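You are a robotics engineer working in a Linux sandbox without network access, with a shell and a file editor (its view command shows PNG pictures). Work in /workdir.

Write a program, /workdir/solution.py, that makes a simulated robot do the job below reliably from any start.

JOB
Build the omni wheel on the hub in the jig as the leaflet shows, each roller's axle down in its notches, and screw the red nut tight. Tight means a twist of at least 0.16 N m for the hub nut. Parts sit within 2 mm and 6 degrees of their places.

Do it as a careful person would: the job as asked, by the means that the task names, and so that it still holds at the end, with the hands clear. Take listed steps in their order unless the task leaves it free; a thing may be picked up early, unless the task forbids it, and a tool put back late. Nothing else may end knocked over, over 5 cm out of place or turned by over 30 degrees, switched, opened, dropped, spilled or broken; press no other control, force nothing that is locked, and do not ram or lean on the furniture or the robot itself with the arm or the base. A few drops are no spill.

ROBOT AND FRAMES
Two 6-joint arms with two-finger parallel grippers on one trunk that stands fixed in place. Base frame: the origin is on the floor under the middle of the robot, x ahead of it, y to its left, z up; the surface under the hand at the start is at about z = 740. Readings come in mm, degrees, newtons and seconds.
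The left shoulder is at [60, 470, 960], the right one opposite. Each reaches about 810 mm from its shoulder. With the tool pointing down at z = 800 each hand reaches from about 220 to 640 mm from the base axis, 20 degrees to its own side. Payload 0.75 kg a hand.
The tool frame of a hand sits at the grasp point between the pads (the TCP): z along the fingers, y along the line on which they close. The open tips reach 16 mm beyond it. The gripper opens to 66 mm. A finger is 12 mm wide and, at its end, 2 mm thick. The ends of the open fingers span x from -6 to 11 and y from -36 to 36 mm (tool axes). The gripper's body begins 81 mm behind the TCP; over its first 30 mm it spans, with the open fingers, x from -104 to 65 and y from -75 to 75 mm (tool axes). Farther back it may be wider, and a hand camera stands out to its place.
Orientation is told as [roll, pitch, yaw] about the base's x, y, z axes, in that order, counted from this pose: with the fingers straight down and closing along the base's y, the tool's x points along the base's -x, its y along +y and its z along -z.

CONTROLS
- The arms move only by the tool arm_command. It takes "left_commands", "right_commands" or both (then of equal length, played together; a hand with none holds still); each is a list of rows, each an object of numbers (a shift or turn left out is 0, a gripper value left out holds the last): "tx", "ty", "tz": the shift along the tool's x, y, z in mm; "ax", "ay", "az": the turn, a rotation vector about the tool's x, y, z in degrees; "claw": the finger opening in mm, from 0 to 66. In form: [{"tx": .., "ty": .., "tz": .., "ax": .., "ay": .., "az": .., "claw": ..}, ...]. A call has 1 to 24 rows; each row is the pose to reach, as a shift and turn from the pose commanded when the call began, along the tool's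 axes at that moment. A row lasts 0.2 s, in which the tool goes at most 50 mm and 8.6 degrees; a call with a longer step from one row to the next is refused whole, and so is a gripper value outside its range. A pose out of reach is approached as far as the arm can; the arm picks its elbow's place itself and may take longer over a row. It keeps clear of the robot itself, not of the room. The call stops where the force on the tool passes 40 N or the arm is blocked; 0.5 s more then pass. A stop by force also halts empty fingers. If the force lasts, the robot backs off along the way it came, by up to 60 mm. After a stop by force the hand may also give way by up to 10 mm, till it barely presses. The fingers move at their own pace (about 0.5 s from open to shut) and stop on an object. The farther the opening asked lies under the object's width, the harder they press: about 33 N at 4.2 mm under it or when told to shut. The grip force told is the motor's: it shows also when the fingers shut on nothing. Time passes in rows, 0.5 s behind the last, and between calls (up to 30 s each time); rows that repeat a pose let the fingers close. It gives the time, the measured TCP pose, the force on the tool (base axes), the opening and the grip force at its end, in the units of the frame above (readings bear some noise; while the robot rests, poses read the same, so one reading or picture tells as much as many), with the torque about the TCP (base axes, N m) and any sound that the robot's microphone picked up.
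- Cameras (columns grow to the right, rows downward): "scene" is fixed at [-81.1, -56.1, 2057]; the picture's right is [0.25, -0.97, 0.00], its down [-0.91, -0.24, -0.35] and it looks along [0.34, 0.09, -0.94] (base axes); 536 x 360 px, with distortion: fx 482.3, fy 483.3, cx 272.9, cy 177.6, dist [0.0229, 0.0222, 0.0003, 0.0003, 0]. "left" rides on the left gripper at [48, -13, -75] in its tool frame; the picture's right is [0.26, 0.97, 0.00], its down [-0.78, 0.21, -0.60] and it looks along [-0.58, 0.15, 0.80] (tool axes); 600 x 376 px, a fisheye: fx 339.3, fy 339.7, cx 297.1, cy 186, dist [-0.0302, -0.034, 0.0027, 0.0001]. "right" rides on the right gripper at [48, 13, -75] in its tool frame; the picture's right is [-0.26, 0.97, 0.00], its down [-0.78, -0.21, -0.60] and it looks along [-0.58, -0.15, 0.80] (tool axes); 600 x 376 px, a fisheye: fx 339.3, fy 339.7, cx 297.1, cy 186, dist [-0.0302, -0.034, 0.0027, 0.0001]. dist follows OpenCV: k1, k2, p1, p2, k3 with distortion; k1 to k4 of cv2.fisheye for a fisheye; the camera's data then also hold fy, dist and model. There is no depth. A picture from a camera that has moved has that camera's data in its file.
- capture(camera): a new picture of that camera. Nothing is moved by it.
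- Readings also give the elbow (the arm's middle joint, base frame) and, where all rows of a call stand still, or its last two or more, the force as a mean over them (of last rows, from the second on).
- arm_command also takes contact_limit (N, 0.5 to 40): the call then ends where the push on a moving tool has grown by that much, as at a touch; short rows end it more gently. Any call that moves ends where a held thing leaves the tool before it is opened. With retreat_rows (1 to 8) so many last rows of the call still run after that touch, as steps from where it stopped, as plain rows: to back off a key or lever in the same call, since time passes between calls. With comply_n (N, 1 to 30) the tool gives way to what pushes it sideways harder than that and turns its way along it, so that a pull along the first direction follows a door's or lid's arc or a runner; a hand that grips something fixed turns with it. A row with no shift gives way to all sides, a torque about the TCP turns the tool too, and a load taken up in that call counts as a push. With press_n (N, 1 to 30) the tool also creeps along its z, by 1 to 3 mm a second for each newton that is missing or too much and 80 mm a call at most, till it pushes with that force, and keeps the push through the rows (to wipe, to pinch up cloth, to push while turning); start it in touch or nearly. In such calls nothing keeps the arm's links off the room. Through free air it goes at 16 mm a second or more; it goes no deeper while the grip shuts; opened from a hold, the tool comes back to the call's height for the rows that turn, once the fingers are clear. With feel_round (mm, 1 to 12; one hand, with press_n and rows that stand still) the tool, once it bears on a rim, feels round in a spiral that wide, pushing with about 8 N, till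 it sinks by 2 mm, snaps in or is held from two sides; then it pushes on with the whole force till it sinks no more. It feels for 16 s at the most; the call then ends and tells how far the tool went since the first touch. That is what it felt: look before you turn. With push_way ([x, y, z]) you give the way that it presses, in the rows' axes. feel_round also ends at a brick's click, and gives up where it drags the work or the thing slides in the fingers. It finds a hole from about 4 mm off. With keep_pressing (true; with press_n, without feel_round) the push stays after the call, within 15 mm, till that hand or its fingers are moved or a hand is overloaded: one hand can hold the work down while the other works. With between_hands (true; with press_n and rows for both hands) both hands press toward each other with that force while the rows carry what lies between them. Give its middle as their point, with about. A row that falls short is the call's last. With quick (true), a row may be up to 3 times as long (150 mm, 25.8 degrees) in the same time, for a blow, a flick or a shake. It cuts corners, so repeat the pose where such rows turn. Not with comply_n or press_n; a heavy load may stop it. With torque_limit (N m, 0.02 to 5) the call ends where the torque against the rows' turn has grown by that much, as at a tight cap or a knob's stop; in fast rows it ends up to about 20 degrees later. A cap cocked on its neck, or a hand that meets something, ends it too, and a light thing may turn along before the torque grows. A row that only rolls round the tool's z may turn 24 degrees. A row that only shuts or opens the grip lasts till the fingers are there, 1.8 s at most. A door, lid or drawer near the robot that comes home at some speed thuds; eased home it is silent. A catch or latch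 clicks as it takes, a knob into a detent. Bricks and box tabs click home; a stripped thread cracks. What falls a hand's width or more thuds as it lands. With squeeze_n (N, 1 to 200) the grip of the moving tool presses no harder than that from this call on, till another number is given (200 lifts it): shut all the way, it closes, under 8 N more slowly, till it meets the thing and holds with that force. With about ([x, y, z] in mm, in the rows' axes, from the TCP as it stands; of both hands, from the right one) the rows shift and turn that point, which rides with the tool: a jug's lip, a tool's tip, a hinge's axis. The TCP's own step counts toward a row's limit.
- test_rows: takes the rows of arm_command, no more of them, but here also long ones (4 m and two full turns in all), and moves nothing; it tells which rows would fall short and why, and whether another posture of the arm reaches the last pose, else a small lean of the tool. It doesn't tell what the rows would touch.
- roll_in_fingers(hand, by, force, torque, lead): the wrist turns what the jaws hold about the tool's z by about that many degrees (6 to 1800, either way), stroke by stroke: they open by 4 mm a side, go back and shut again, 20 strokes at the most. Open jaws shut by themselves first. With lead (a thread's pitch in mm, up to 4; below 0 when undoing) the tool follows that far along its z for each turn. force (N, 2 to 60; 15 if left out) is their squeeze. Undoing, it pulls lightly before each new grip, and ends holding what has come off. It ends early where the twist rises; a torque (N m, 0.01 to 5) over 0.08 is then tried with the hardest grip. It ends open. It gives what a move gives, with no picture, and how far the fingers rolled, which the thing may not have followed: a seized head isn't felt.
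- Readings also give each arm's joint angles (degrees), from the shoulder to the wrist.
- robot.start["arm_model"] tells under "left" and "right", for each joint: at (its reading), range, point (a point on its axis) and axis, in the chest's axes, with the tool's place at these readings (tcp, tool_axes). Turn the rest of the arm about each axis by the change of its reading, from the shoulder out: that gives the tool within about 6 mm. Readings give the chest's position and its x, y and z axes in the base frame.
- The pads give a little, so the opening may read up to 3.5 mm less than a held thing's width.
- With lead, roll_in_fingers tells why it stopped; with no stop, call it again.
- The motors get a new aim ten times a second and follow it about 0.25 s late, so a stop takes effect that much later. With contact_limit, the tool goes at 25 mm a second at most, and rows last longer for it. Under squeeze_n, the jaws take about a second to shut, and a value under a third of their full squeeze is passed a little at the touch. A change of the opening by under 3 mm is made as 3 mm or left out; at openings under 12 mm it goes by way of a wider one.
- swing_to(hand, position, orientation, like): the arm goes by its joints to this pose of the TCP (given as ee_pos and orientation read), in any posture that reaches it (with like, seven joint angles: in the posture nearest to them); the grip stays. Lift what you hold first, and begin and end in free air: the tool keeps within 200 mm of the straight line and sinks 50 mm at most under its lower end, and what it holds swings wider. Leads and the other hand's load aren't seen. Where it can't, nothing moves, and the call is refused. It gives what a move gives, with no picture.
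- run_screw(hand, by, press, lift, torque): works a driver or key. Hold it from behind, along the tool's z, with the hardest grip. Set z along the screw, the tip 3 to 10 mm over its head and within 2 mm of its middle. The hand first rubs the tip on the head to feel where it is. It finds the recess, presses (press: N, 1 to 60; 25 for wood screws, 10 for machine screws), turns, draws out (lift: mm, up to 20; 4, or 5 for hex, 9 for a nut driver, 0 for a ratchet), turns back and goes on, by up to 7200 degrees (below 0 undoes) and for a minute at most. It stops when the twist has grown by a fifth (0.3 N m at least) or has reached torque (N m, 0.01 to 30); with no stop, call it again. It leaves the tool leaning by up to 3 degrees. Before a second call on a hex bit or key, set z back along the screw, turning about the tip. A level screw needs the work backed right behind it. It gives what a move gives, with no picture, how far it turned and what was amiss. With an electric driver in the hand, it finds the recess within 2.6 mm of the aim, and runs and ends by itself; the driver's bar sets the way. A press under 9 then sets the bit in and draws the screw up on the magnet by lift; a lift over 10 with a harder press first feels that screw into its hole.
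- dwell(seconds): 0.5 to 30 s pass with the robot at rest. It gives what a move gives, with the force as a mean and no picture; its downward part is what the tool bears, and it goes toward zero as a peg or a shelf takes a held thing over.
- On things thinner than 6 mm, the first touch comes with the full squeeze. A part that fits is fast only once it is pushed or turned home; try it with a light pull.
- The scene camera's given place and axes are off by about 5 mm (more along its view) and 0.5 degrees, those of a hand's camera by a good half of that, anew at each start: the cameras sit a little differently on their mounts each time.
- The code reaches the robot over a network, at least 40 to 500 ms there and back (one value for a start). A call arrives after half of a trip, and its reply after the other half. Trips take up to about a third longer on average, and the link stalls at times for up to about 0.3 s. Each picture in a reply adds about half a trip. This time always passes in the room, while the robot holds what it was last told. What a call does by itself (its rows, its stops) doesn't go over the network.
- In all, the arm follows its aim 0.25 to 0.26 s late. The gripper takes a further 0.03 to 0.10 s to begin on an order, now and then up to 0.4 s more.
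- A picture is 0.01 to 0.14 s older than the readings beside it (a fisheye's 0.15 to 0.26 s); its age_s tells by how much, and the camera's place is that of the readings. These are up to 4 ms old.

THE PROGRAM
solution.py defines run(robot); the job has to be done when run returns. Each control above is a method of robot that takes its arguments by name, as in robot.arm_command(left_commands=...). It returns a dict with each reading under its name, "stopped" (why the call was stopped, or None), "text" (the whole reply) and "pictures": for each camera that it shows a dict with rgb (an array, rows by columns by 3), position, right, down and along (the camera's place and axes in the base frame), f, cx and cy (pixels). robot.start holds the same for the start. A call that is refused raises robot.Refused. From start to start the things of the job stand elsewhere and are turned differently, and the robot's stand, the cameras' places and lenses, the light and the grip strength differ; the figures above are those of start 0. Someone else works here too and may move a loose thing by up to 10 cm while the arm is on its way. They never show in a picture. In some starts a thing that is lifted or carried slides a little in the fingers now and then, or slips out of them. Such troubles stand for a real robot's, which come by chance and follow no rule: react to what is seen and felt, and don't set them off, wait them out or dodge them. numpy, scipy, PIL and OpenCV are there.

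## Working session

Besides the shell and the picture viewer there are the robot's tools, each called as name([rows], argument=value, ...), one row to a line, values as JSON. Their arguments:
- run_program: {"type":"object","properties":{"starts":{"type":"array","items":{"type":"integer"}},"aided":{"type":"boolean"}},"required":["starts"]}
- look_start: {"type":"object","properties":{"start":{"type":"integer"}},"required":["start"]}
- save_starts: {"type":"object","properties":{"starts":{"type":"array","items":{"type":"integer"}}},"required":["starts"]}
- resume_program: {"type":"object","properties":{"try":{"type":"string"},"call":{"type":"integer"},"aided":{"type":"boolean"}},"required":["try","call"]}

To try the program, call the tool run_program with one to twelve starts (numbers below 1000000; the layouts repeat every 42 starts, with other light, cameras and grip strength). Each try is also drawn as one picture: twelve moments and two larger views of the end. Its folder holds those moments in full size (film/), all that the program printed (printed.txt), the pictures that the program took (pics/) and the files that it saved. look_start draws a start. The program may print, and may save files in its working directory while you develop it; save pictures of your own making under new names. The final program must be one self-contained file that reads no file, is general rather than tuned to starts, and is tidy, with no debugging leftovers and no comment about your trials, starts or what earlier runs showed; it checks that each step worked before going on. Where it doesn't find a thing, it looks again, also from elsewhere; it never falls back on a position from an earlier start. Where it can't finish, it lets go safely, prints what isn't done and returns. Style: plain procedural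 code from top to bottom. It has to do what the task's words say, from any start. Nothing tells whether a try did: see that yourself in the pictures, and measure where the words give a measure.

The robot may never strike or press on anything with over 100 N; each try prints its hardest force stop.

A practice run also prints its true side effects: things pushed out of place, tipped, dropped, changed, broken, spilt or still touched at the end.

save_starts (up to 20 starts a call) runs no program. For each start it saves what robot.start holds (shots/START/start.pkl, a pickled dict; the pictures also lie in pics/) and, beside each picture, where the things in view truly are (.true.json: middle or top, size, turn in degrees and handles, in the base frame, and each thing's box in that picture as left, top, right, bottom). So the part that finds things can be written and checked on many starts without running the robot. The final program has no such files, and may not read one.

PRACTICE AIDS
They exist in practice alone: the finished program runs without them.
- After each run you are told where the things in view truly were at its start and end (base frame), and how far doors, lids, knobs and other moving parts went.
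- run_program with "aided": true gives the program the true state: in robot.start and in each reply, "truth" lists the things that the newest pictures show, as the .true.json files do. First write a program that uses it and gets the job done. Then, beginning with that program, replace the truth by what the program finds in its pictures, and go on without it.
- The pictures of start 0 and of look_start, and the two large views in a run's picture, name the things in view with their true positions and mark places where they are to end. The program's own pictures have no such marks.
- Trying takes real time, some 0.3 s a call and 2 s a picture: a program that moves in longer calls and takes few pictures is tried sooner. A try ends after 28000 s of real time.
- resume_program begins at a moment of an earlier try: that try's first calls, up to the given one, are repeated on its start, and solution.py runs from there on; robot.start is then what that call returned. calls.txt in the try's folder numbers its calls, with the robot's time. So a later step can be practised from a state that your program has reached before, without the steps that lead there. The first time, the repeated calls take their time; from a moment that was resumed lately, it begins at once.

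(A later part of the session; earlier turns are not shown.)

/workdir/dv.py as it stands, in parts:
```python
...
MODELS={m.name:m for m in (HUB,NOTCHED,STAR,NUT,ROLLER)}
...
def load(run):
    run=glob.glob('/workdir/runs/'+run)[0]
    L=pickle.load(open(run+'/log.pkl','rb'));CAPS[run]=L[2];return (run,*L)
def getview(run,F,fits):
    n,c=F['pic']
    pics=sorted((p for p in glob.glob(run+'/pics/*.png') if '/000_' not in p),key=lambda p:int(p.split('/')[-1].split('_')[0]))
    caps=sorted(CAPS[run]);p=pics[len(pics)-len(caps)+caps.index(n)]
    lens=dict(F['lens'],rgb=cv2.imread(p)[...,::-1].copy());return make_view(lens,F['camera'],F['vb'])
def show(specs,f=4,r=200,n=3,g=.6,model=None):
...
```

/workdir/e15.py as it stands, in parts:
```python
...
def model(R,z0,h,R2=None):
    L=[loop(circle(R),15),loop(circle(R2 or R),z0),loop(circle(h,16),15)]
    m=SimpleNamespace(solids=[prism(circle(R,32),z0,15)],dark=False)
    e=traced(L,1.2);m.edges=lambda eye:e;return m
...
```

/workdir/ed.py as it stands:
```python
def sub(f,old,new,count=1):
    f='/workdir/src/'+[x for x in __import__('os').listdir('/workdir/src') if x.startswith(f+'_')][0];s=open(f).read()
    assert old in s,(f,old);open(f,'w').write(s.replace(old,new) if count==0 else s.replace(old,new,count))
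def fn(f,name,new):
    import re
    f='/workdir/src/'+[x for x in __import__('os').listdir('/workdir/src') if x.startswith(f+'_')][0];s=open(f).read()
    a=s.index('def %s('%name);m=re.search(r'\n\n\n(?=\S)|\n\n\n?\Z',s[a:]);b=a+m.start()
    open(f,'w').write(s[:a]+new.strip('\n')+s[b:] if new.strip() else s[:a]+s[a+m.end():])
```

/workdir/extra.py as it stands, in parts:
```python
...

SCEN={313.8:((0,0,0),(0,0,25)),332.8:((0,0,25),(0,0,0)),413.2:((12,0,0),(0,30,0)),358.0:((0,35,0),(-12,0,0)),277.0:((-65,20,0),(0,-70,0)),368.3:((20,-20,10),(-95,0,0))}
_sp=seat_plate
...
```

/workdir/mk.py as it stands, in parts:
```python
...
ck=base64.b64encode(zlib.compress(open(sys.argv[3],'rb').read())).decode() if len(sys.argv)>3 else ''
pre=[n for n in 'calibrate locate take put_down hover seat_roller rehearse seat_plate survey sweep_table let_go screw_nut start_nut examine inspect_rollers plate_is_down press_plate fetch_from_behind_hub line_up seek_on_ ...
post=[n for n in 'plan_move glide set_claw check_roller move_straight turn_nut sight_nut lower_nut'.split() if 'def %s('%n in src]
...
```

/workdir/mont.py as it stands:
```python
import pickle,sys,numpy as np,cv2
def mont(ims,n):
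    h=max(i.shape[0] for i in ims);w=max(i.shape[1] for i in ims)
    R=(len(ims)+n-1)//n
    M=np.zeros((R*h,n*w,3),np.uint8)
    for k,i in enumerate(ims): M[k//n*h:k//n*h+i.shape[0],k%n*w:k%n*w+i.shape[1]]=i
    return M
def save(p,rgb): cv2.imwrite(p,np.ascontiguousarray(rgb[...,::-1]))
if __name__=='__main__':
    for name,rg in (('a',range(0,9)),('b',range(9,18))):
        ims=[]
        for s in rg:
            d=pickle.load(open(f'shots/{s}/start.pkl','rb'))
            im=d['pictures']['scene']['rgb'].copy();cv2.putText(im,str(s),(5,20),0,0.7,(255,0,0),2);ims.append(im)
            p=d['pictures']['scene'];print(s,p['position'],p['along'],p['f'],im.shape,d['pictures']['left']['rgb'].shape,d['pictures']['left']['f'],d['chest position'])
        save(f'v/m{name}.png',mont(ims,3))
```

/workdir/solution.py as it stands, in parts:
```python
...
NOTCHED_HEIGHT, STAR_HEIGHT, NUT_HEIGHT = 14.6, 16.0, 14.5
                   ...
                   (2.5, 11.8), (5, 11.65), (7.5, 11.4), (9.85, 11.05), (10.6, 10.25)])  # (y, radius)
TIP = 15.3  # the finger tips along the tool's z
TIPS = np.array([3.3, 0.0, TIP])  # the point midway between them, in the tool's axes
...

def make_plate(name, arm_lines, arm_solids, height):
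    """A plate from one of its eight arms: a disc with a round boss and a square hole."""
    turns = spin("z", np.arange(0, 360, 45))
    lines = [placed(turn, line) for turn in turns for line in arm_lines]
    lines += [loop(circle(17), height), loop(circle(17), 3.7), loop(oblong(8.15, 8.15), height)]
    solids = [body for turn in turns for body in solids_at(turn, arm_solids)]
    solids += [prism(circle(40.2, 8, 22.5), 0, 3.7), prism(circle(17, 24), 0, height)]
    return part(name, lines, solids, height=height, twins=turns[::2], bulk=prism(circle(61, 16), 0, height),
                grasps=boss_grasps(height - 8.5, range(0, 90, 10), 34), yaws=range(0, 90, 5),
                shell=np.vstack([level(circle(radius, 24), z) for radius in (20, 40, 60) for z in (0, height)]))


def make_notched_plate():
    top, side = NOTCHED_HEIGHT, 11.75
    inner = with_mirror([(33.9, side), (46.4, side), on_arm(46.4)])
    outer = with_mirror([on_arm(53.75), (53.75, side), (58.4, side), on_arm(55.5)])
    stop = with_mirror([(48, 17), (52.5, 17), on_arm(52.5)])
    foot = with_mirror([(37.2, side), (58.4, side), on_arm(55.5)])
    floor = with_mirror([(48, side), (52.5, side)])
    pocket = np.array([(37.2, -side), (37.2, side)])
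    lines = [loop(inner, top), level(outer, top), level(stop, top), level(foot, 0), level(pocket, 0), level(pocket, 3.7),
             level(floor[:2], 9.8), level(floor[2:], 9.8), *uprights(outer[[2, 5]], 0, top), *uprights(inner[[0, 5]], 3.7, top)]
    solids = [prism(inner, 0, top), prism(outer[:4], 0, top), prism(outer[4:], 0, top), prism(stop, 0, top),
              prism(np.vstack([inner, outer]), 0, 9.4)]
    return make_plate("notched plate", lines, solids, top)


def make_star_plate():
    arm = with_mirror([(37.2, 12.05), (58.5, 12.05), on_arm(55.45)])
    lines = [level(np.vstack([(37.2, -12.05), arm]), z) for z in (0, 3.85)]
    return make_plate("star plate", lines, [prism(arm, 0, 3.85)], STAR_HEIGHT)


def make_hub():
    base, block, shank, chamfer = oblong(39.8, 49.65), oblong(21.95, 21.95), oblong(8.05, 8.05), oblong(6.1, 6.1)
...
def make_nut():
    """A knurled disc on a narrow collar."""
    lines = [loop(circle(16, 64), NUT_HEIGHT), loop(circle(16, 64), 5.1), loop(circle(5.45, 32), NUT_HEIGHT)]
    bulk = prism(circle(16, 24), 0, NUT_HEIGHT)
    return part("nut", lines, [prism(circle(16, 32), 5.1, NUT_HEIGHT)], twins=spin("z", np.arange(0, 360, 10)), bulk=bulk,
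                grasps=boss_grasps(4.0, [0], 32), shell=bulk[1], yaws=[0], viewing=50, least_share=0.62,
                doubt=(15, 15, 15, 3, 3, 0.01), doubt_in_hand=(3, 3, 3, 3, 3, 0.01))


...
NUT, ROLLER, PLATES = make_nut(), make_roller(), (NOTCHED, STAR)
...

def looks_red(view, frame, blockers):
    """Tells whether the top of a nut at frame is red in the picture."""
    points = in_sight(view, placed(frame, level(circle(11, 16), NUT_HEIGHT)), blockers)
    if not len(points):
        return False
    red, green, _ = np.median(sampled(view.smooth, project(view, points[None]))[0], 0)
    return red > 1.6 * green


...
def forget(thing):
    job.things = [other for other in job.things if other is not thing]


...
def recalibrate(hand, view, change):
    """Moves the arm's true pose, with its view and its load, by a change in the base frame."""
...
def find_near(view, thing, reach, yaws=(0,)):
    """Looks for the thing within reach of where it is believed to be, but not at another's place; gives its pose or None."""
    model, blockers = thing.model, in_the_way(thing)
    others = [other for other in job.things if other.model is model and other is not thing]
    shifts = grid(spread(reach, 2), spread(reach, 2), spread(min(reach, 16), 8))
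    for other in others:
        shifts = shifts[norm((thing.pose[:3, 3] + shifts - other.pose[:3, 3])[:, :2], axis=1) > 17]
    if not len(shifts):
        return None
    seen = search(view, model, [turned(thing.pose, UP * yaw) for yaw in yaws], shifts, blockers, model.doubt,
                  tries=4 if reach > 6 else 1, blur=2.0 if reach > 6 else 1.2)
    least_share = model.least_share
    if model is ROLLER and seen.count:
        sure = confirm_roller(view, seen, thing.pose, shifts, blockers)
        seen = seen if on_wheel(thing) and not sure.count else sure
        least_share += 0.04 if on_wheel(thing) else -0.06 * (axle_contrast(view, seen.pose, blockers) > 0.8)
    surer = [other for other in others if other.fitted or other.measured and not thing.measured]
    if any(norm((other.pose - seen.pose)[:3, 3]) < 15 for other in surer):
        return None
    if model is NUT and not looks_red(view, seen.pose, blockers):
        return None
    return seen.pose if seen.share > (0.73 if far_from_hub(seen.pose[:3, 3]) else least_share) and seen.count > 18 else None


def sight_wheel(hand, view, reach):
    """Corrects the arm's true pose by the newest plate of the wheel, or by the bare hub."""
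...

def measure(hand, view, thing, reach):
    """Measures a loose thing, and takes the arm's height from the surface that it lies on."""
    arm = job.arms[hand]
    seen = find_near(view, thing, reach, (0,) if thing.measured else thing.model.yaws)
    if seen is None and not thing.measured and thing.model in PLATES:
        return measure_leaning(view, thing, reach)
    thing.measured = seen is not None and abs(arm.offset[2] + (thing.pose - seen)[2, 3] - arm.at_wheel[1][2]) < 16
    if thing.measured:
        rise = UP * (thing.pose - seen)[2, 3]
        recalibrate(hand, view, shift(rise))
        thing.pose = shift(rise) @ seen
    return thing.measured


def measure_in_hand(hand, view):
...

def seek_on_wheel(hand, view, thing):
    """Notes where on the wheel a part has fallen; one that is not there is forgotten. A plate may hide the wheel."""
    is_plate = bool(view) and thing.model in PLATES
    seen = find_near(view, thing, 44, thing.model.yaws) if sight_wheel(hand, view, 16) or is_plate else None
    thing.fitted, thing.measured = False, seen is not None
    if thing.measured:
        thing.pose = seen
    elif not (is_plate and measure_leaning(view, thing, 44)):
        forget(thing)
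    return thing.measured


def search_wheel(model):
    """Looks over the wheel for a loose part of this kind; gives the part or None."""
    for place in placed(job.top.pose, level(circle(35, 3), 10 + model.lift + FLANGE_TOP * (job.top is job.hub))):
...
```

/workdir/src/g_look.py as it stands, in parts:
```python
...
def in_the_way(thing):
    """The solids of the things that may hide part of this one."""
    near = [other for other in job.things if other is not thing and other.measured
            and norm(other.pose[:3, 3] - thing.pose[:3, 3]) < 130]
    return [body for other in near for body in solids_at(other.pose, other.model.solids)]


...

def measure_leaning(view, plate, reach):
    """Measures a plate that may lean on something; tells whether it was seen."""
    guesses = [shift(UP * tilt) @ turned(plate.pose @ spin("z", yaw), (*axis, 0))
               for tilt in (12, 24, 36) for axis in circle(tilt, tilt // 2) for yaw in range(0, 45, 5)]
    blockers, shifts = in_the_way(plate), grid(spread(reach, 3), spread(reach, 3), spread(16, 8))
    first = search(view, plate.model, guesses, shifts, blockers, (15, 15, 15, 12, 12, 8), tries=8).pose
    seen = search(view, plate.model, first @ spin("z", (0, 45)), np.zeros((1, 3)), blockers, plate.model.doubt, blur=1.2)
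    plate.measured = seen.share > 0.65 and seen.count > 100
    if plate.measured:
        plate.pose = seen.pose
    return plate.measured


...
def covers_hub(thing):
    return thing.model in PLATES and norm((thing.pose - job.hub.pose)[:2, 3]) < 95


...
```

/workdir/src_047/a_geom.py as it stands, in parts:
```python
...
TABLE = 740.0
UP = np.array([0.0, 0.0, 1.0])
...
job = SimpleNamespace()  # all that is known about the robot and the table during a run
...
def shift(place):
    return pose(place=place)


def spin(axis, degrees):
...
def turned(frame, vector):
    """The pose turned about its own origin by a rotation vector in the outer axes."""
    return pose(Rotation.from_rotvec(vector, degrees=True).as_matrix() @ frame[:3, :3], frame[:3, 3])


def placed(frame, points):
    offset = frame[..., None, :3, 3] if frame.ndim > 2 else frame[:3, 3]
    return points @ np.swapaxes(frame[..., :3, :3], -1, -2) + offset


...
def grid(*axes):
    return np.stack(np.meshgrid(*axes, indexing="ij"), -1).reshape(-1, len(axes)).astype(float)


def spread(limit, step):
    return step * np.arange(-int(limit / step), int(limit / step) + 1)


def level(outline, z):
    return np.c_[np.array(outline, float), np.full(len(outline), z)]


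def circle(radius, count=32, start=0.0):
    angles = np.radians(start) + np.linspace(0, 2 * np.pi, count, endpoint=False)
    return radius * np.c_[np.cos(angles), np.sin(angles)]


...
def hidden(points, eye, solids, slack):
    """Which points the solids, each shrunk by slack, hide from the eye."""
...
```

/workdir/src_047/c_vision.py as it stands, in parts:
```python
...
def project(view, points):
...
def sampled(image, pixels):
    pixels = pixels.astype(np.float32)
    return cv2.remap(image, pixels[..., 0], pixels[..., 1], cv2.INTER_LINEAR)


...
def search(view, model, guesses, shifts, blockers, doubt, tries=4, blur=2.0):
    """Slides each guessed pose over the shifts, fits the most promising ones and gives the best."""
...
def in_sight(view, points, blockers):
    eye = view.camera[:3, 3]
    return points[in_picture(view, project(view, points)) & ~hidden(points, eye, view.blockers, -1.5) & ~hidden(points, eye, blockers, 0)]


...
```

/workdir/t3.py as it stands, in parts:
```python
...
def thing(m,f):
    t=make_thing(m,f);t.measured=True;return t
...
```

```bash
cd /workdir && python3 - <<'EOF'
from dv import *
show([('048_start2001',96),('048_start2001',98),('048_start2002',47),('048_start2002',49),('048_start2002',51),('048_start2002',53)])
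EOF
grep -v "nudge" runs/048_start2001/log.txt | awk '/DROP/{c=50} c-->0' | tail -32| cut -c1-150
```

```text
  98   220   -> True
  98   220  -> notched plate[601.  24. 817.]
  98   220 -> notched plate[601.  24. 817.]
  98   220 locate notched plate 7
  98   220 -> notched plate[601.  24. 817.]
  98   220 locate notched plate 7
  98   220 -> notched plate[601.  24. 817.]
  98   220 locate notched plate 7
  98   220 -> notched plate[601.  24. 817.]
  98   220 locate notched plate 7
  98   220  survey
 100   258   travel left <[ 182.2  597.  1010.7] y-134.9 t0.1> err [2.3 1.2 2.7] [ 0.3 -0.1  0. ] j [ 45. -25. 119.   0.  85.  -0.] True
 101   258 -> notched plate[601.  24. 817.]
 101   258 locate notched plate 11
 101   258  survey
 102   258 -> notched plate[601.  24. 817.]
 102   258 locate notched plate 11
 102   258  survey
 103   258 -> notched plate[601.  24. 817.]
 103   258 locate notched plate 11
 103   258  survey
 104   258 -> notched plate[601.  24. 817.]
 104   258 locate notched plate 11
 104   258  survey
 105   258 -> notched plate[601.  24. 817.]
 105   258 locate notched plate 15
 105   258  survey
 106   258 -> notched plate[601.  24. 817.]
 106   258 locate notched plate 15
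 106   258  survey
 107   258 -> notched plate[601.  24. 817.]
 107   258 locate notched plate 15
```

View /workdir/v/a.png

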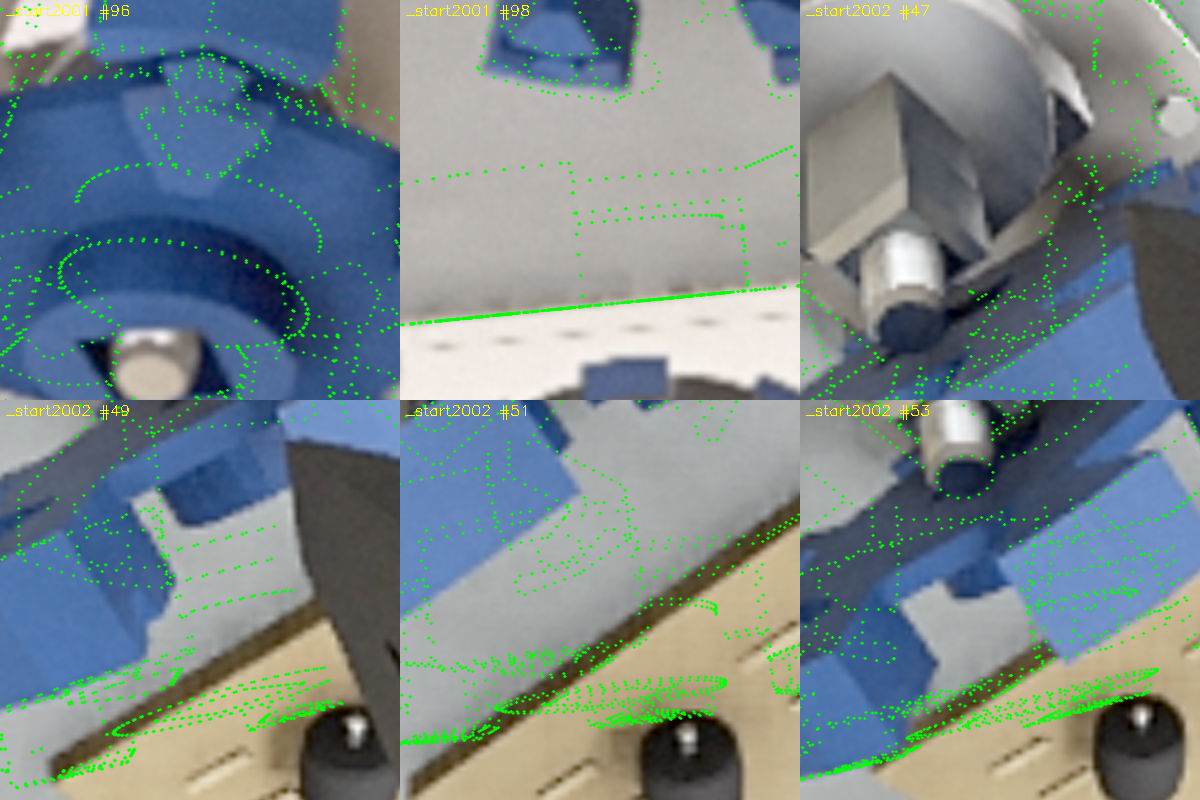

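```bash
cd /workdir && ls runs/048_start2001/pics | tail -12; python3 - <<'EOF'
import cv2,glob,numpy as np
def g(r,n): return cv2.imread(glob.glob('runs/%s/pics/%03d_*.png'%(r,n))[0])
import os
print(sorted(os.listdir('runs/048_start2002/pics'))[:30])
EOF
cat e51.py
```

```text
129_scene.json
129_scene.png
130_scene.json
130_scene.png
131_scene.json
131_scene.png
132_scene.json
132_scene.png
133_scene.json
133_scene.png
134_scene.json
134_scene.png
['000_left.json', '000_left.png', '000_right.json', '000_right.png', '000_scene.json', '000_scene.png', '008_scene.json', '008_scene.png', '012_right.json', '012_right.png', '015_right.json', '015_right.png', '022_left.json', '022_left.png', '025_left.json', '025_left.png', '029_scene.json', '029_scene.png', '033_right.json', '033_right.png', '036_right.json', '036_right.png', '038_right.json', '038_right.png', '041_right.json', '041_right.png', '053_right.json', '053_right.png', '061_right.json', '061_right.png']
from dv import *
run=glob.glob('runs/'+sys.argv[1])[0];a,b=int(sys.argv[2]),int(sys.argv[3]);st=int(sys.argv[4]) if len(sys.argv)>4 else 1
ps=[p for p in sorted(glob.glob(run+'/pics/*.png'),key=lambda p:int(p.split('/')[-1].split('_')[0])) if a<=int(p.split('/')[-1].split('_')[0])<=b][::st]
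ims=[]
for p in ps:
    im=cv2.resize(cv2.imread(p)[...,::-1],(400,250),interpolation=cv2.INTER_AREA);im=((im/255.)**.7*255).astype(np.uint8);cv2.putText(im,p.split('/')[-1],(5,15),0,.5,(255,255,0),1);ims.append(im)
save(sys.argv[5] if len(sys.argv)>5 else 'v/a.png',mont(ims,4))
```

```bash
cd /workdir && ls runs/048_start2001/pics/*.png | tail -22 | head -12; cat dv.py | head -50; python3 e51.py 048_start2001 100 124 1 v/b.png;  python3 e51.py 048_start2002 53 80 1 v/c.png; python3 -c "
import cv2,numpy as np
a=cv2.imread('v/b.png');b=cv2.imread('v/c.png');cv2.imwrite('v/a.png',np.vstack([a[:250],b[:500]]))"
```

```text
runs/048_start2001/pics/042_left.png
runs/048_start2001/pics/045_left.png
runs/048_start2001/pics/049_scene.png
runs/048_start2001/pics/053_right.png
runs/048_start2001/pics/056_right.png
runs/048_start2001/pics/068_right.png
runs/048_start2001/pics/082_right.png
runs/048_start2001/pics/089_left.png
runs/048_start2001/pics/091_left.png
runs/048_start2001/pics/093_left.png
runs/048_start2001/pics/106_left.png
runs/048_start2001/pics/118_left.png
# development helpers
import pickle,glob,cv2,numpy as np,sys,time
from mont import mont,save
np.set_printoptions(suppress=True,linewidth=200,precision=2)
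exec(''.join(open(f).read() for f in sorted(glob.glob('/workdir/src/[a-y]_*.py'))))
def draw(view,model,frame,blockers=(),f=2,im=None,col=(255,0,0),g=.6):
    if im is None: im=cv2.resize(((view.rgb/255.)**g*255).astype(np.uint8),None,fx=f,fy=f,interpolation=cv2.INTER_CUBIC)
    for u in visible_edges(view,model,frame,list(blockers))[1]: cv2.circle(im,tuple(np.round(((u+.5)*f-.5)*8).astype(int)),7,col,-1,cv2.LINE_AA,3)
    return im
def crop(im,view,P,f,r):
    u=(project(view,np.array(P,float))*f).astype(int);im=np.pad(im,((999,999),(999,999),(0,0)));return im[u[1]-r+999:u[1]+r+999,u[0]-r+999:u[0]+r+999]
def drawsolids(im,view,solids,f,col=(0,255,0)):
    for _,c in solids:
        P=np.vstack([np.linspace(a,b,6) for a in c[:12] for b in c[:12]]);cv2.polylines(im,[cv2.convexHull((project(view,P)*f).astype(np.int32))],True,col,1)
MODELS={m.name:m for m in (HUB,NOTCHED,STAR,NUT,ROLLER)}
CAPS={}
def load(run):
    run=glob.glob('/workdir/runs/'+run)[0]
    L=pickle.load(open(run+'/log.pkl','rb'));CAPS[run]=L[2];return (run,*L)
def getview(run,F,fits):
    n,c=F['pic']
    pics=sorted((p for p in glob.glob(run+'/pics/*.png') if '/000_' not in p),key=lambda p:int(p.split('/')[-1].split('_')[0]))
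    caps=sorted(CAPS[run]);p=pics[len(pics)-len(caps)+caps.index(n)]
    lens=dict(F['lens'],rgb=cv2.imread(p)[...,::-1].copy());return make_view(lens,F['camera'],F['vb'])
def show(specs,f=4,r=200,n=3,g=.6,model=None):
    ims=[]
    for run,k in specs:
        run,fits,_,_=load(run);Fs=[F for F in fits if F['pic'][0]==k and F['model'] in MODELS]
        v=getview(run,Fs[0],fits);im=None
        for F in Fs:
            v.camera=F['camera'];v.blockers=F['vb'];im=draw(v,MODELS[F['model']],F['pose'],F['blockers'],f,im,g=g,col=(255,0,0) if F['model']=='roller' else (0,255,0))
        im=crop(im,v,F['pose'][:3,3],f,r).copy() if r else im
        cv2.putText(im,run[-10:]+' #%d'%k,(5,15),0,.5,(255,255,0),1);ims.append(im)
    save('v/a.png',mont(ims,n))
def replay(run):
    """yields (n,hand,aim,reading,kw,reply)"""
    run,f,moves,t=load(run);aims={};out=[]
    for n,k,kw,r in moves:
        h=kw.get('hand') or ('left' if 'left_commands' in kw else 'right')
        rd=pose(Rotation.from_euler('xyz',r[h+'_orientation'],degrees=True).as_matrix()@FINGERS_DOWN,r[h+'_ee_pos'])
        if k=='swing_to': aims[h]=pose(Rotation.from_euler('xyz',kw['orientation'],degrees=True).as_matrix()@FINGERS_DOWN,kw['position'])
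        elif k=='arm_command' and h in aims:
            w=kw[h+'_commands'][-1];aims[h]=aims[h]@pose(Rotation.from_rotvec([w['ax'],w['ay'],w['az']],degrees=True).as_matrix(),[w['tx'],w['ty'],w['tz']])
        if h in aims: out.append((n,h,aims[h],rd,kw,r))
    return out
def table(run,a,b):
    last=None
    for n,h,aim,rd,kw,r in replay(run):
        if a<=n<=b:
            ja,jr=joints_for(h,aim),joints_for(h,rd)
```

View /workdir/v/a.png

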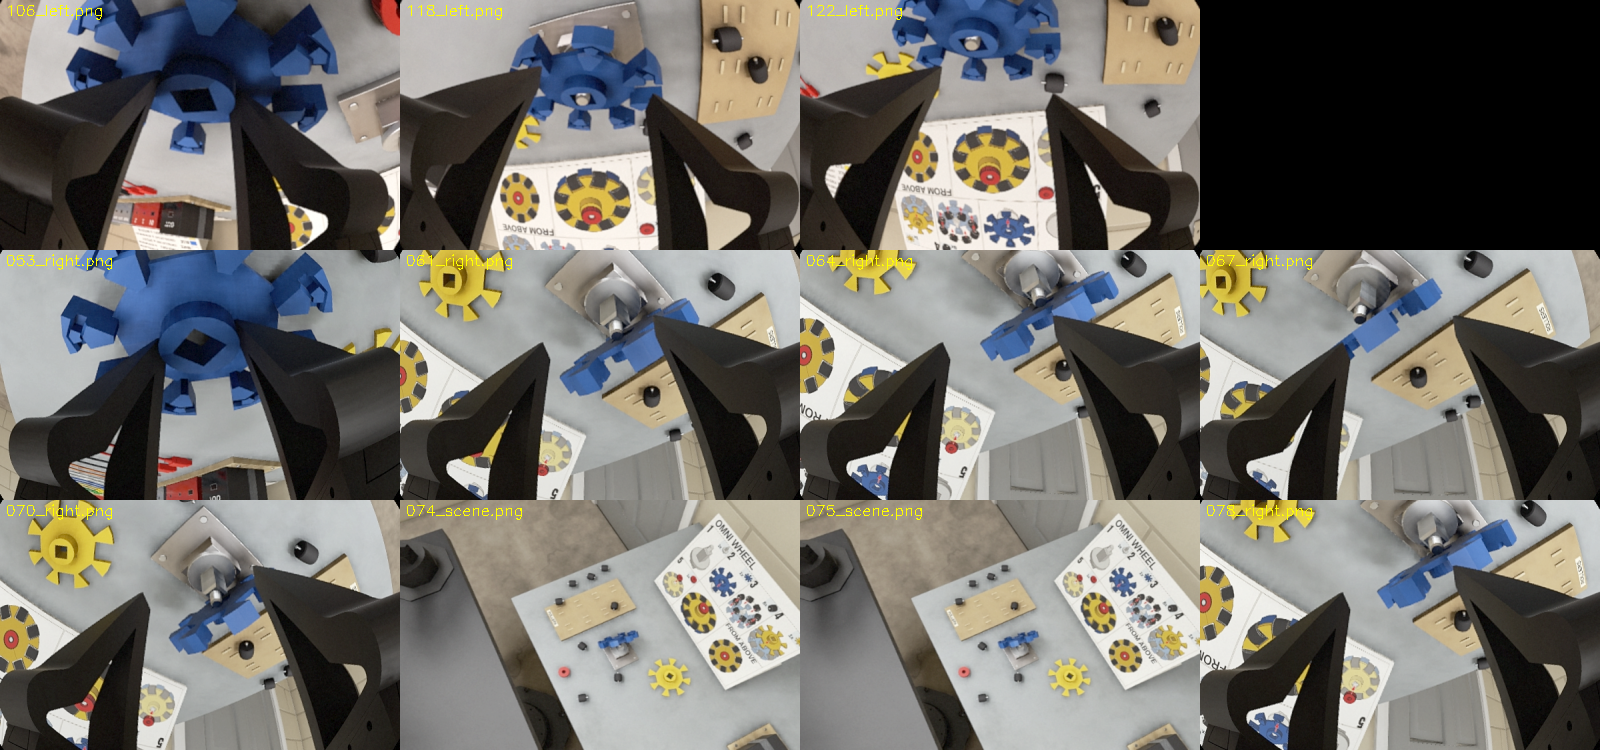

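```bash
cd /workdir && cat > p49.py <<'EOF'
exec(open('ed.py').read())
fn('g','measure_leaning','''
def measure_fallen(view, plate, reach):
    """Measures a plate that leans on something or hangs on the hub, but not its picture on the leaflet; tells whether it was seen."""
    upright = plate.pose @ spin("z", np.arange(0, 45, 5))
    guesses = [shift(UP * tilt) @ turned(frame, (*axis, 0))
               for tilt in (12, 24, 36) for axis in circle(tilt, tilt // 2) for frame in upright]
    if covers_hub(plate):
        guesses += [job.hub.pose @ shift(UP * height) @ spin("z", yaw) for height in (40, 64) for yaw in range(0, 45, 5)]
    blockers, shifts = in_the_way(plate), grid(spread(reach, 3), spread(reach, 3), spread(16, 8))
    first = search(view, plate.model, guesses, shifts, blockers, (15, 15, 15, 12, 12, 8), tries=8).pose
    seen = search(view, plate.model, first @ spin("z", (0, 45)), np.zeros((1, 3)), blockers, plate.model.doubt, blur=1.2)
    eye, sight = view.camera[:3, 3], (seen.pose - view.camera)[:3, 3]
    on_leaflet = hidden(eye + sight[None] * (TABLE + 12 - eye[2]) / sight[2], eye, job.fixtures, 0)[0]
    plate.measured = seen.share > 0.65 and seen.count > 100 and not on_leaflet
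    if plate.measured:
        plate.pose = seen.pose
    return plate.measured
''')
sub('g','measure_leaning(','measure_fallen(',0)
EOF
python3 p49.py; cat e33.py | head -20; ls runs/048_start2001
```

```text
from dv import *
class Un(pickle.Unpickler):
    def persistent_load(s,k): return MODELS.get(k)
def ck(p):
    n,v=Un(open(p,'rb')).load();vars(job).update(v)
if __name__=='__main__':
  for p in sorted(glob.glob('runs/02[2-8]*/ck2.pkl')):
    try: ck(p)
    except Exception as e: print(p,e);continue
    print(p[5:-8],*[f"{h} {Rotation.from_matrix(a.at_wheel[0]).as_rotvec(degrees=True).round(1)} {a.at_wheel[1].round()}" for h,a in job.arms.items()])
calls.txt
film
film.png
log.pkl
log.txt
pics
printed.txt
solution.py
```

```bash
cd /workdir && cat > p50.py <<'EOF'
exec(open('ed.py').read())
fn('g','measure','''
def measure(hand, view, thing, reach):
    """Measures a loose thing, and takes the arm's height from the surface that it lies on."""
    arm, known = job.arms[hand], thing.measured
    seen = find_near(view, thing, reach, (0,) if known else thing.model.yaws)
    thing.measured = seen is not None and abs(arm.offset[2] + (thing.pose - seen)[2, 3] - arm.at_wheel[1][2]) < 16
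    if thing.measured:
        rise = UP * (thing.pose - seen)[2, 3]
        recalibrate(hand, view, shift(rise))
        thing.pose = shift(rise) @ seen
    elif thing.model in PLATES and not known:
        measure_fallen(view, thing, reach)
    return thing.measured
''')
fn('g','seek_on_wheel','''
def seek_on_wheel(hand, view, thing):
    """Notes where on the wheel a part has fallen; one that is not there is forgotten."""
    thing.fitted = thing.measured = False
    sighted = sight_wheel(hand, view, 16)
    if view and thing.model in PLATES:  # a plate may hide the wheel
        measure_fallen(view, thing, 44)
    elif sighted:
        seen = find_near(view, thing, 44, thing.model.yaws)
        thing.pose, thing.measured = seen, seen is not None
    if not thing.measured:
        forget(thing)
    return thing.measured
''')
sub('g','''; tells whether it was seen."""
    upright''','''."""
    upright''')
sub('g','''        plate.pose = seen.pose
    return plate.measured
''','''        plate.pose = seen.pose
''')
EOF
python3 p50.py; sed -i 's/413.2:((12,0,0),(0,30,0))/413.2:((0,0,45),(0,30,0))/; s/313.8:((0,0,0),(0,0,25))/313.8:((6,0,0),(0,0,45))/' extra.py; python3 mk.py 0 13 && echo 'def run(robot): dev_run(robot,body2)' >> solution.py && python3 -c "import solution"
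```

```text
(no output)
```

run_program(starts=[2000,2001,2002])

```text
start 2000: the program ran to its end; ended at 373 s after 237 calls; force stops 0; side effects: none; picture: runs/049_start2000/film.png
truly, at the start (base frame, mm): notched plate middle [393.0, -334.0, 747.0], turned 146.0 degrees; star plate middle [565.0, -216.0, 748.0], turned -89.0 degrees; rubber roller middle [384.0, -43.0, 752.0], turned 33.0 degrees; rubber roller middle [551.0, -114.0, 752.0], turned -80.0 degrees; rubber roller middle [309.0, 179.0, 752.0], turned -147.0 degrees; rubber roller middle [425.0, 268.0, 752.0], turned 8.0 degrees; rubber roller middle [574.0, 286.0, 752.0], turned -49.0 degrees; rubber roller middle [385.0, 146.0, 761.0], turned -11.0 degrees; rubber roller middle [338.0, 43.0, 752.0], turned 128.0 degrees; rubber roller middle [602.0, -1.0, 752.0], turned 29.0 degrees; hub nut middle [306.0, 107.0, 747.0], turned 105.0 degrees; wheel hub middle [490.0, -20.0, 782.0], turned -90.0 degrees; parts board middle [480.0, 155.0, 746.0], turned -90.0 degrees; red lead middle [443.0, -465.0, 743.0]
truly, at the end (base frame, mm): notched plate middle [490.0, -20.0, 779.0], turned 90.0 degrees; star plate middle [490.0, -20.0, 795.0], turned -90.0 degrees; rubber roller middle [384.0, -43.0, 752.0], turned 33.0 degrees; rubber roller middle [551.0, -114.0, 752.0], turned -80.0 degrees; rubber roller middle [309.0, 179.0, 752.0], turned -147.0 degrees; rubber roller middle [425.0, 268.0, 752.0], turned 8.0 degrees; rubber roller middle [574.0, 286.0, 752.0], turned -49.0 degrees; rubber roller middle [385.0, 146.0, 761.0], turned -11.0 degrees; rubber roller middle [338.0, 43.0, 752.0], turned 128.0 degrees; rubber roller middle [602.0, -1.0, 752.0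], turned 29.0 degrees; hub nut middle [306.0, 107.0, 747.0], turned 105.0 degrees; black lead middle [438.0, -570.0, 743.0]; red lead middle [443.0, -465.0, 743.0]
ck 2 call 49 t 111
ck 11 call 235 t 365

start 2001: the program ran to its end; ended at 348 s after 188 calls; force stops 0; side effects: none; picture: runs/049_start2001/film.png
truly, at the start (base frame, mm): notched plate middle [416.0, -123.0, 747.0], turned -32.0 degrees; star plate middle [632.0, -135.0, 748.0], turned 159.0 degrees; rubber roller middle [390.0, 312.0, 752.0], turned -100.0 degrees; rubber roller middle [567.0, 301.0, 752.0], turned 109.0 degrees; rubber roller middle [538.0, 159.0, 761.0], turned 4.0 degrees; rubber roller middle [662.0, 76.0, 752.0], turned -14.0 degrees; rubber roller middle [359.0, 160.0, 752.0], turned -18.0 degrees; rubber roller middle [727.0, 225.0, 752.0], turned 41.0 degrees; rubber roller middle [576.0, 201.0, 761.0], turned 116.0 degrees; rubber roller middle [386.0, 35.0, 752.0], turned 180.0 degrees; hub nut middle [438.0, 41.0, 747.0], turned -105.0 degrees; wheel hub middle [540.0, 30.0, 782.0], turned -90.0 degrees; parts board middle [543.0, 203.0, 746.0], turned -90.0 degrees; red lead middle [493.0, -415.0, 743.0]
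truly, at the end (base frame, mm): notched plate middle [540.0, 30.0, 779.0], turned 90.0 degrees; star plate middle [540.0, 31.0, 795.0], turned -180.0 degrees; rubber roller middle [390.0, 312.0, 752.0], turned -100.0 degrees; rubber roller middle [567.0, 301.0, 752.0], turned 109.0 degrees; rubber roller middle [538.0, 159.0, 761.0], turned 4.0 degrees; rubber roller middle [662.0, 76.0, 752.0], turned -14.0 degrees; rubber roller middle [359.0, 160.0, 752.0], turned -18.0 degrees; rubber roller middle [727.0, 225.0, 752.0], turned 41.0 degrees; rubber roller middle [576.0, 201.0, 761.0], turned 116.0 degrees; rubber roller middle [386.0, 35.0, 752.0], turned 180.0 degrees; hub nut middle [438.0, 41.0, 747.0], turned -105.0 degrees; black lead middle [488.0, -520.0, 743.0]
ck 2 call 123 t 247
ck 11 call 186 t 339

start 2002: the program ran to its end; ended at 347 s after 229 calls; force stops 0; side effects: none; picture: runs/049_start2002/film.png
truly, at the start (base frame, mm): notched plate middle [405.0, -195.0, 747.0], turned -90.0 degrees; star plate middle [579.0, -158.0, 748.0], turned 26.0 degrees; rubber roller middle [446.0, -95.0, 752.0], turned -27.0 degrees; rubber roller middle [328.0, -104.0, 752.0], turned -108.0 degrees; rubber roller middle [535.0, 263.0, 752.0], turned 44.0 degrees; rubber roller middle [591.0, 272.0, 752.0], turned -118.0 degrees; rubber roller middle [548.0, 122.0, 761.0], turned 144.0 degrees; rubber roller middle [399.0, 44.0, 752.0], turned 23.0 degrees; rubber roller middle [469.0, 265.0, 752.0], turned -114.0 degrees; rubber roller middle [401.0, 216.0, 761.0], turned 74.0 degrees; hub nut middle [315.0, -8.0, 747.0], turned 145.0 degrees; parts board middle [480.0, 155.0, 746.0], turned -90.0 degrees; wheel hub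 middle [490.0, -20.0, 782.0], turned -90.0 degrees
truly, at the end (base frame, mm): notched plate middle [490.0, -20.0, 779.0], turned -1.0 degrees; star plate middle [485.0, 64.0, 783.0], turned -3.0 degrees; rubber roller middle [446.0, -95.0, 752.0], turned -27.0 degrees; rubber roller middle [328.0, -104.0, 752.0], turned -108.0 degrees; rubber roller middle [535.0, 263.0, 752.0], turned 44.0 degrees; rubber roller middle [591.0, 272.0, 752.0], turned -118.0 degrees; rubber roller middle [550.0, 121.0, 761.0], turned 144.0 degrees; rubber roller middle [399.0, 44.0, 752.0], turned 23.0 degrees; rubber roller middle [469.0, 265.0, 752.0], turned -114.0 degrees; rubber roller middle [400.0, 214.0, 761.0], turned 74.0 degrees; hub nut middle [315.0, -8.0, 747.0], turned 145.0 degrees; wheel hub middle [490.0, -20.0, 782.0], turned -90.0 degrees; parts board middle [480.0, 155.0, 746.0], turned -90.0 degrees; leaflet middle [802.0, -57.0, 873.0], turned -92.0 degrees
ck 2 call 122 t 210
ution.py", line 1952, in body2
    mount_star_plate();checkpoint(11)
    ~~~~~~~~~~~~~~~~^^
  File "solution.py", line 1803, in mount_star_plate
    bring(STAR, [job.top.pose @ shift(UP * NOTCHED_HEIGHT)], seat_plate)
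    ~~~~~^^^^^^^^^^^^^^^^^^^^^^^^^^^^^^^^^^^^^^^^^^^^^^^^^^^^^^^^^^^^^^^
  File "solution.py", line 1607, in bring
    settle_plate(min(HANDS, key=lambda hand: seats[0].options[hand].costs.min()), thing, frames[0])
    ~~~~~~~~~~~~^^^^^^^^^^^^^^^^^^^^^^^^^^^^^^^^^^^^^^^^^^^^^^^^^^^^^^^^^^^^^^^^^^^^^^^^^^^^^^^^^^^
  File "solution.py", line 1576, in settle_plate
    raise Trouble("the %s sticks on the hub" % plate.model.name)
<run_path>.Trouble: the star plate sticks on the hub
```

```bash
cd /workdir && grep -v "nudge\|set_claw\|move_str" runs/049_start2002/log.txt | awk '/DROP 0 30/{c=60} c-->0' | cut -c1-150; python3 - <<'EOF'
from dv import *
run,fits,_,_=load('049_start2002')
ks=sorted({F['pic'][0] for F in fits if F['model']=='star plate'})
print(ks)
EOF
```

```text
 144   240 DROP 0 30 0
 147   247 locate star plate 3
 147   247  examine star plate[488.   5. 740.] 80
 148   249   travel right <[462.  -40.7 871.2] y-120.0 t15.0> err [-1.7  1.  -2.2] [-0.4  0.1 -0.1] j [ 48.  55.  48.   0.  61. -12.] True
 149   249   fit star plate #149 77 0.27 d [-32.8  21.3  10.9] own [-28.6  26.7  10.9] rot [4.4 0.2 0. ]
 149   249   fit star plate #149 118 0.70 d [  2.   -2.4 -11.3] own [  2.   -2.4 -11.3] rot [-0.2 -0.7 -0.4]
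 149   249   fit star plate #149 119 0.75 d [-0.1 -0.   0.1] own [-0.1 -0.   0.1] rot [ 0.  -0.1 -0. ]
 149   249   fit roller #149 0 0.00 d [0. 0. 0.] own [0. 0. 0.] rot [0. 0. 0.]
 149   249  -> True
 149   249 -> star plate[492. -29. 769.]
 149   249 plate_is_down right star plate[490. -26. 786.] 1.4
 150   266  travel right <[478.3 -46.2 856.8] y-120.0 t15.0> err [-1.4 -2.4 -2.2] [-0.6  0.3 -0.3] j [ 46.  58.  47.   1.  61. -14.] True
 151   266  fit star plate #151 102 0.64 d [  1.4  -2.2 -17.3] own [  1.4  -2.2 -17.3] rot [0.6 1.2 1. ]
 151   266  fit hub top #151 14 0.42 d [-0.   0.   1.8] own [0.  0.  1.8] rot [-0. -0.  0.]
 152   268  travel right <[472.6 -56.  879.7] y-120.0 t15.0> err [-0.3 -1.6 -3.4] [-0.4  0.3  0.1] j [ 45.  55.  50.   3.  60. -17.] True
 153   268  fit star plate #153 276 0.54 d [ 0.4 -0.6 -0.8] own [ 0.4 -0.6 -0.8] rot [-1.1 -2.  -1.6]
 153   268 -> False
 153   268 press_plate right star plate[490. -26. 786.]
 154   270  travel right <[488.4 -27.8 841.1] y-129.8 t20.0> err [-1.6 -1.8 -1.8] [-0.4  0.5  0.1] j [46. 61. 47.  1. 52. -5.] True
 168   283  glide right [489.8 -26.2 795.6] [-0. -0. -1.] -12 -> -2.4
 169   284 plate_is_down right star plate[490. -26. 786.] 2.0
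 170   286  travel right <[478.3 -46.2 856.8] y-120.0 t15.0> err [-0.9  0.1 -1.6] [-0.3 -0.1 -0.1] j [ 45.  59.  47.   3.  59. -17.] True
 171   286  fit star plate #171 231 0.50 d [-0.5  0.6 -1.2] own [-0.5  0.6 -1.2] rot [ 0.  -1.9 -1.4]
 172   289  travel right <[472.6 -56.  879.7] y-120.0 t15.0> err [-1.1  0.4 -2.3] [-0.4  0.1  0.1] j [ 45.  55.  50.   3.  60. -17.] True
 173   289  fit star plate #173 270 0.53 d [ 0.7 -0.5 -1.1] own [ 0.7 -0.5 -1.1] rot [-0.7 -2.1 -2.4]
 173   289 -> False
 173   289 press_plate right star plate[490. -26. 786.]
 174   291  travel right <[488.4 -27.8 841.1] y-129.8 t20.0> err [-1.8 -2.3 -4. ] [-0.7  0.7  0.1] j [46. 62. 47.  1. 52. -5.] True
 188   304  glide right [489.8 -26.2 795.6] [-0. -0. -1.] -12 -> -2.6
 189   306 plate_is_down right star plate[490. -26. 786.] 2.5
 190   307  travel right <[478.3 -46.2 856.8] y-120.0 t15.0> err [-0.4  0.1 -0.3] [-0.2  0.1  0.2] j [ 45.  59.  46.   3.  60. -17.] True
 191   307  fit star plate #191 225 0.48 d [ 0.2  0.5 -0.8] own [ 0.2  0.5 -0.8] rot [-0.7 -2.7 -2.3]
 192   310  travel right <[472.6 -56.  879.7] y-120.0 t15.0> err [-1.5  0.5 -1.4] [-0.1  0.2  0.2] j [ 45.  55.  50.   3.  60. -17.] True
 193   310  fit star plate #193 262 0.52 d [ 1.  -0.4 -1.3] own [ 1.  -0.4 -1.3] rot [-0.4 -1.5 -3.2]
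 193   310 -> False
 193   310 press_plate right star plate[490. -26. 786.]
 194   312  travel right <[488.4 -27.8 841.1] y-129.8 t20.0> err [-2.6 -1.2 -3.2] [-0.6  0.6  0.1] j [46. 62. 47.  1. 52. -5.] True
 208   325  glide right [489.8 -26.2 795.6] [-0. -0. -1.] -12 -> -2.4
 209   327 plate_is_down right star plate[490. -26. 786.] 2.5
 210   328  travel right <[478.3 -46.2 856.8] y-120.0 t15.0> err [-2.1  1.1 -3.1] [-0.3  0.1  0.3] j [ 45.  59.  47.   3.  59. -17.] True
 211   328  fit star plate #211 232 0.48 d [ 0.   0.5 -0.6] own [ 0.   0.5 -0.6] rot [-0.4 -2.9 -2.7]
 212   330  travel right <[472.6 -56.  879.7] y-120.0 t15.0> err [-0.2  1.8 -1. ] [-0.2  0.1  0.3] j [ 45.  56.  49.   3.  61. -17.] True
 213   330  fit star plate #213 237 0.47 d [ 0.8 -0.6 -0.3] own [ 0.8 -0.6 -0.3] rot [-0.5 -1.9 -1.5]
 213   330 -> False
 213   330 press_plate right star plate[490. -26. 786.]
 214   333  travel right <[488.4 -27.8 841.1] y-129.8 t20.0> err [-1.3 -0.9 -3.9] [-0.6  0.6  0.3] j [46. 62. 46.  1. 52. -5.] True
 228   345  glide right [489.8 -26.2 795.6] [-0. -0. -1.] -12 -> -2.5
 229   347 Traceback (most recent call last):
  File "solution.py", line 1916, in dev_run
    try: body(Rob(robot))
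         ~~~~^^^^^^^^^^^^
  File "solution.py", line 1952, in body2
    mount_star_plate();checkpoint(11)
    ~~~~~~~~~~~~~~~~^^
  File "solution.py", line 1803, in mount_star_plate
    bring(STAR, [job.top.pose @ shift(UP * NOTCHED_HEIGHT)], seat_plate)
    ~~~~~^^^^^^^^^^^^^^^^^^^^^^^^^^^^^^^^^^^^^^^^^^^^^^^^^^^^^^^^^^^^^^^
  File "solution.py", line 1607, in bring
    settle_plate(min(HANDS, key=lambda hand: seats[0].options[hand].costs.min()), thing, frames[0])
    ~~~~~~~~~~~~^^^^^^^^^^^^^^^^^^^^^^^^^^^^^^^^^^^^^^^^^^^^^^^^^^^^^^^^^^^^^^^^^^^^^^^^^^^^^^^^^^^
[124, 130, 143, 149, 151, 153, 171, 173, 191, 193, 211, 213]
```

```bash
cd /workdir && cat > e72.py <<'EOF'
from dv import *
import os
out={'star plate':[],'notched plate':[]}
for d in sorted(glob.glob('runs/04[5789]*')):
    if not os.path.exists(d+'/log.pkl'): continue
    run,fits,_,_=load(d[5:])
    for name in out:
        Fs=[F for F in fits if F['model']==name and F['share']>0.65 and F['count']>100]
        Fs=[F for F in Fs if F['pose'][2,3]<760][:4]+Fs[-1:]
        for F in Fs:
            try: v=getview(run,F,fits)
            except Exception as e: continue
            P=in_sight(v,placed(F['pose'],level(circle(13,16),MODELS[name].height)),F['blockers'])
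            if not len(P): out[name].append((np.nan,np.nan,d[5:],F['pic'][0]));continue
            r,g,b=np.median(sampled(v.smooth,project(v,P[None]))[0],0)
            out[name].append((g/b,b/r,d[5:],F['pic'][0]))
for name,o in out.items():
    k=0 if name=='star plate' else 1
    o=sorted(o,key=lambda x:(np.nan_to_num(x[k])))
    print(name,len(o),[(round(float(x[k]),2),x[2],x[3]) for x in o[:8]],'max other',np.nanmax([x[1-k] for x in o]))
EOF
python3 e72.py
```

```text
star plate 97 [(nan, '045_start1010', 667), (nan, '045_start1012', 595), (nan, '045_start1018', 624), (nan, '045_start92', 769), (nan, '047_start1020', 781), (nan, '047_start1022', 669), (nan, '047_start1023', 728), (nan, '047_start1024', 838)] max other 0.2856113016605377
notched plate 114 [(0.87, '048_start2001', 98), (1.93, '045_start93', 79), (2.05, '047_start1025', 62), (2.2, '048_start2004', 48), (2.24, '045_start1017', 65), (2.24, '047_start1017', 79), (2.25, '045_start1017', 63), (2.29, '047_start1017', 81)] max other 1.0783583
```

```bash
cd /workdir && sed -i 's/level(circle(13,16),MODELS\[name\].height)/level(circle(28,16),3.7)/; s/if not len(P): out.*/if not len(P): print("none",name,d,F["pic"]);continue/' e72.py && python3 e72.py
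```

```text
none star plate runs/049_start2002 (149, 'right')
star plate 96 [(2.61, '045_start1010', 667), (2.65, '047_start1027', 629), (3.09, '045_start92', 769), (3.23, '047_start1025', 1009), (3.23, '045_start1010', 449), (3.26, '045_start1010', 455), (3.32, '045_start2017', 782), (3.33, '047_start1022', 669)] max other 0.33097535
notched plate 114 [(0.93, '048_start2001', 98), (2.05, '045_start93', 79), (2.12, '047_start1025', 62), (2.25, '048_start2004', 48), (2.3, '047_start1026', 31), (2.38, '047_start51', 82), (2.4, '047_start51', 84), (2.41, '047_start1017', 79)] max other 1.034768
```

```bash
cd /workdir && cat > p51.py <<'EOF'
exec(open('ed.py').read())
fn('c','looks_red','''
def shows_paint(view, model, frame, blockers):
    """Tells whether a plate or the nut at frame has its own colour in the picture."""
    points = in_sight(view, placed(frame, model.face), blockers)
    if not len(points):
        return False
    strong, weak = np.median(sampled(view.smooth, project(view, points[None]))[0], 0)[model.paint]
    return strong > 1.6 * weak
''')
sub('g','''    if model is NUT and not looks_red(view, seen.pose, blockers):
''','''    if model is not ROLLER and not thing.fitted and not shows_paint(view, model, seen.pose, blockers):
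''')
sub('g','''    plate.measured = seen.share > 0.65 and seen.count > 100 and not on_leaflet
''','''    plate.measured = seen.share > 0.65 and seen.count > 100 and shows_paint(view, plate.model, seen.pose, blockers) and not on_leaflet
''')
sub('b','def make_plate(name, arm_lines, arm_solids, height):','def make_plate(name, arm_lines, arm_solids, height, paint):')
sub('b','''yaws=range(0, 90, 5),
''','''yaws=range(0, 90, 5),
                face=level(circle(28, 16), 3.7), paint=paint,
''')
sub('b','make_plate("notched plate", lines, solids, top)','make_plate("notched plate", lines, solids, top, BLUE)')
sub('b','STAR_HEIGHT)\n\n\ndef make_hub','STAR_HEIGHT, YELLOW)\n\n\ndef make_hub')
sub('b','''viewing=50, least_share=0.62,
                doubt=(15, 15, 15, 3, 3, 0.01)''','''viewing=50, least_share=0.62,
                face=level(circle(11, 16), NUT_HEIGHT), paint=RED,
                doubt=(15, 15, 15, 3, 3, 0.01)''')
sub('b','''TIP = 15.3 ''','''RED, YELLOW, BLUE = [0, 1], [1, 2], [2, 0]  # a strong and a weak colour channel of each paint
TIP = 15.3 ''')
EOF
python3 p51.py; grep -n "looks_red" src/*.py; grep -n "seek_on_wheel" src/*.py; python3 mk.py 0 13 && echo 'def run(robot): dev_run(robot,body2)' >> solution.py && python3 -c "import solution"
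```

```text
src/g_look.py:260:def seek_on_wheel(hand, view, thing):
src/g_look.py:279:        if seek_on_wheel(hand, view, job.things[-1]):
src/h_handle.py:178:    seek_on_wheel(hand, view, roller)
src/j_job.py:94:        seek_on_wheel(*go_and_look(seat[:3, 3], 70), nut)
```

run_program(starts=[2002])

```text
start 2002: the program ran to its end; ended at 432 s after 222 calls; force stops 0; side effects: none; picture: runs/050_start2002/film.png
truly, at the start (base frame, mm): notched plate middle [405.0, -195.0, 747.0], turned -90.0 degrees; star plate middle [579.0, -158.0, 748.0], turned 26.0 degrees; rubber roller middle [446.0, -95.0, 752.0], turned -27.0 degrees; rubber roller middle [328.0, -104.0, 752.0], turned -108.0 degrees; rubber roller middle [535.0, 263.0, 752.0], turned 44.0 degrees; rubber roller middle [591.0, 272.0, 752.0], turned -118.0 degrees; rubber roller middle [548.0, 122.0, 761.0], turned 144.0 degrees; rubber roller middle [399.0, 44.0, 752.0], turned 23.0 degrees; rubber roller middle [469.0, 265.0, 752.0], turned -114.0 degrees; rubber roller middle [401.0, 216.0, 761.0], turned 74.0 degrees; hub nut middle [315.0, -8.0, 747.0], turned 145.0 degrees; parts board middle [480.0, 155.0, 746.0], turned -90.0 degrees; wheel hub middle [490.0, -20.0, 782.0], turned -90.0 degrees
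truly, at the end (base frame, mm): notched plate middle [490.0, -20.0, 779.0], turned 0.0 degrees; star plate middle [490.0, -19.0, 795.0], turned -1.0 degrees; rubber roller middle [446.0, -95.0, 752.0], turned -27.0 degrees; rubber roller middle [328.0, -104.0, 752.0], turned -108.0 degrees; rubber roller middle [535.0, 263.0, 752.0], turned 44.0 degrees; rubber roller middle [591.0, 272.0, 752.0], turned -118.0 degrees; rubber roller middle [548.0, 122.0, 761.0], turned 144.0 degrees; rubber roller middle [399.0, 44.0, 752.0], turned 23.0 degrees; rubber roller middle [469.0, 265.0, 752.0], turned -114.0 degrees; rubber roller middle [401.0, 216.0, 761.0], turned 74.0 degrees; hub nut middle [315.0, -8.0, 747.0], turned 145.0 degrees; black lead middle [439.0, -570.0, 743.0]; red lead middle [443.0, -465.0, 743.0]; red plug middle [537.0, -489.0, 746.0], turned -90.0 degrees
ck 2 call 119 t 235
ck 11 call 220 t 423
```

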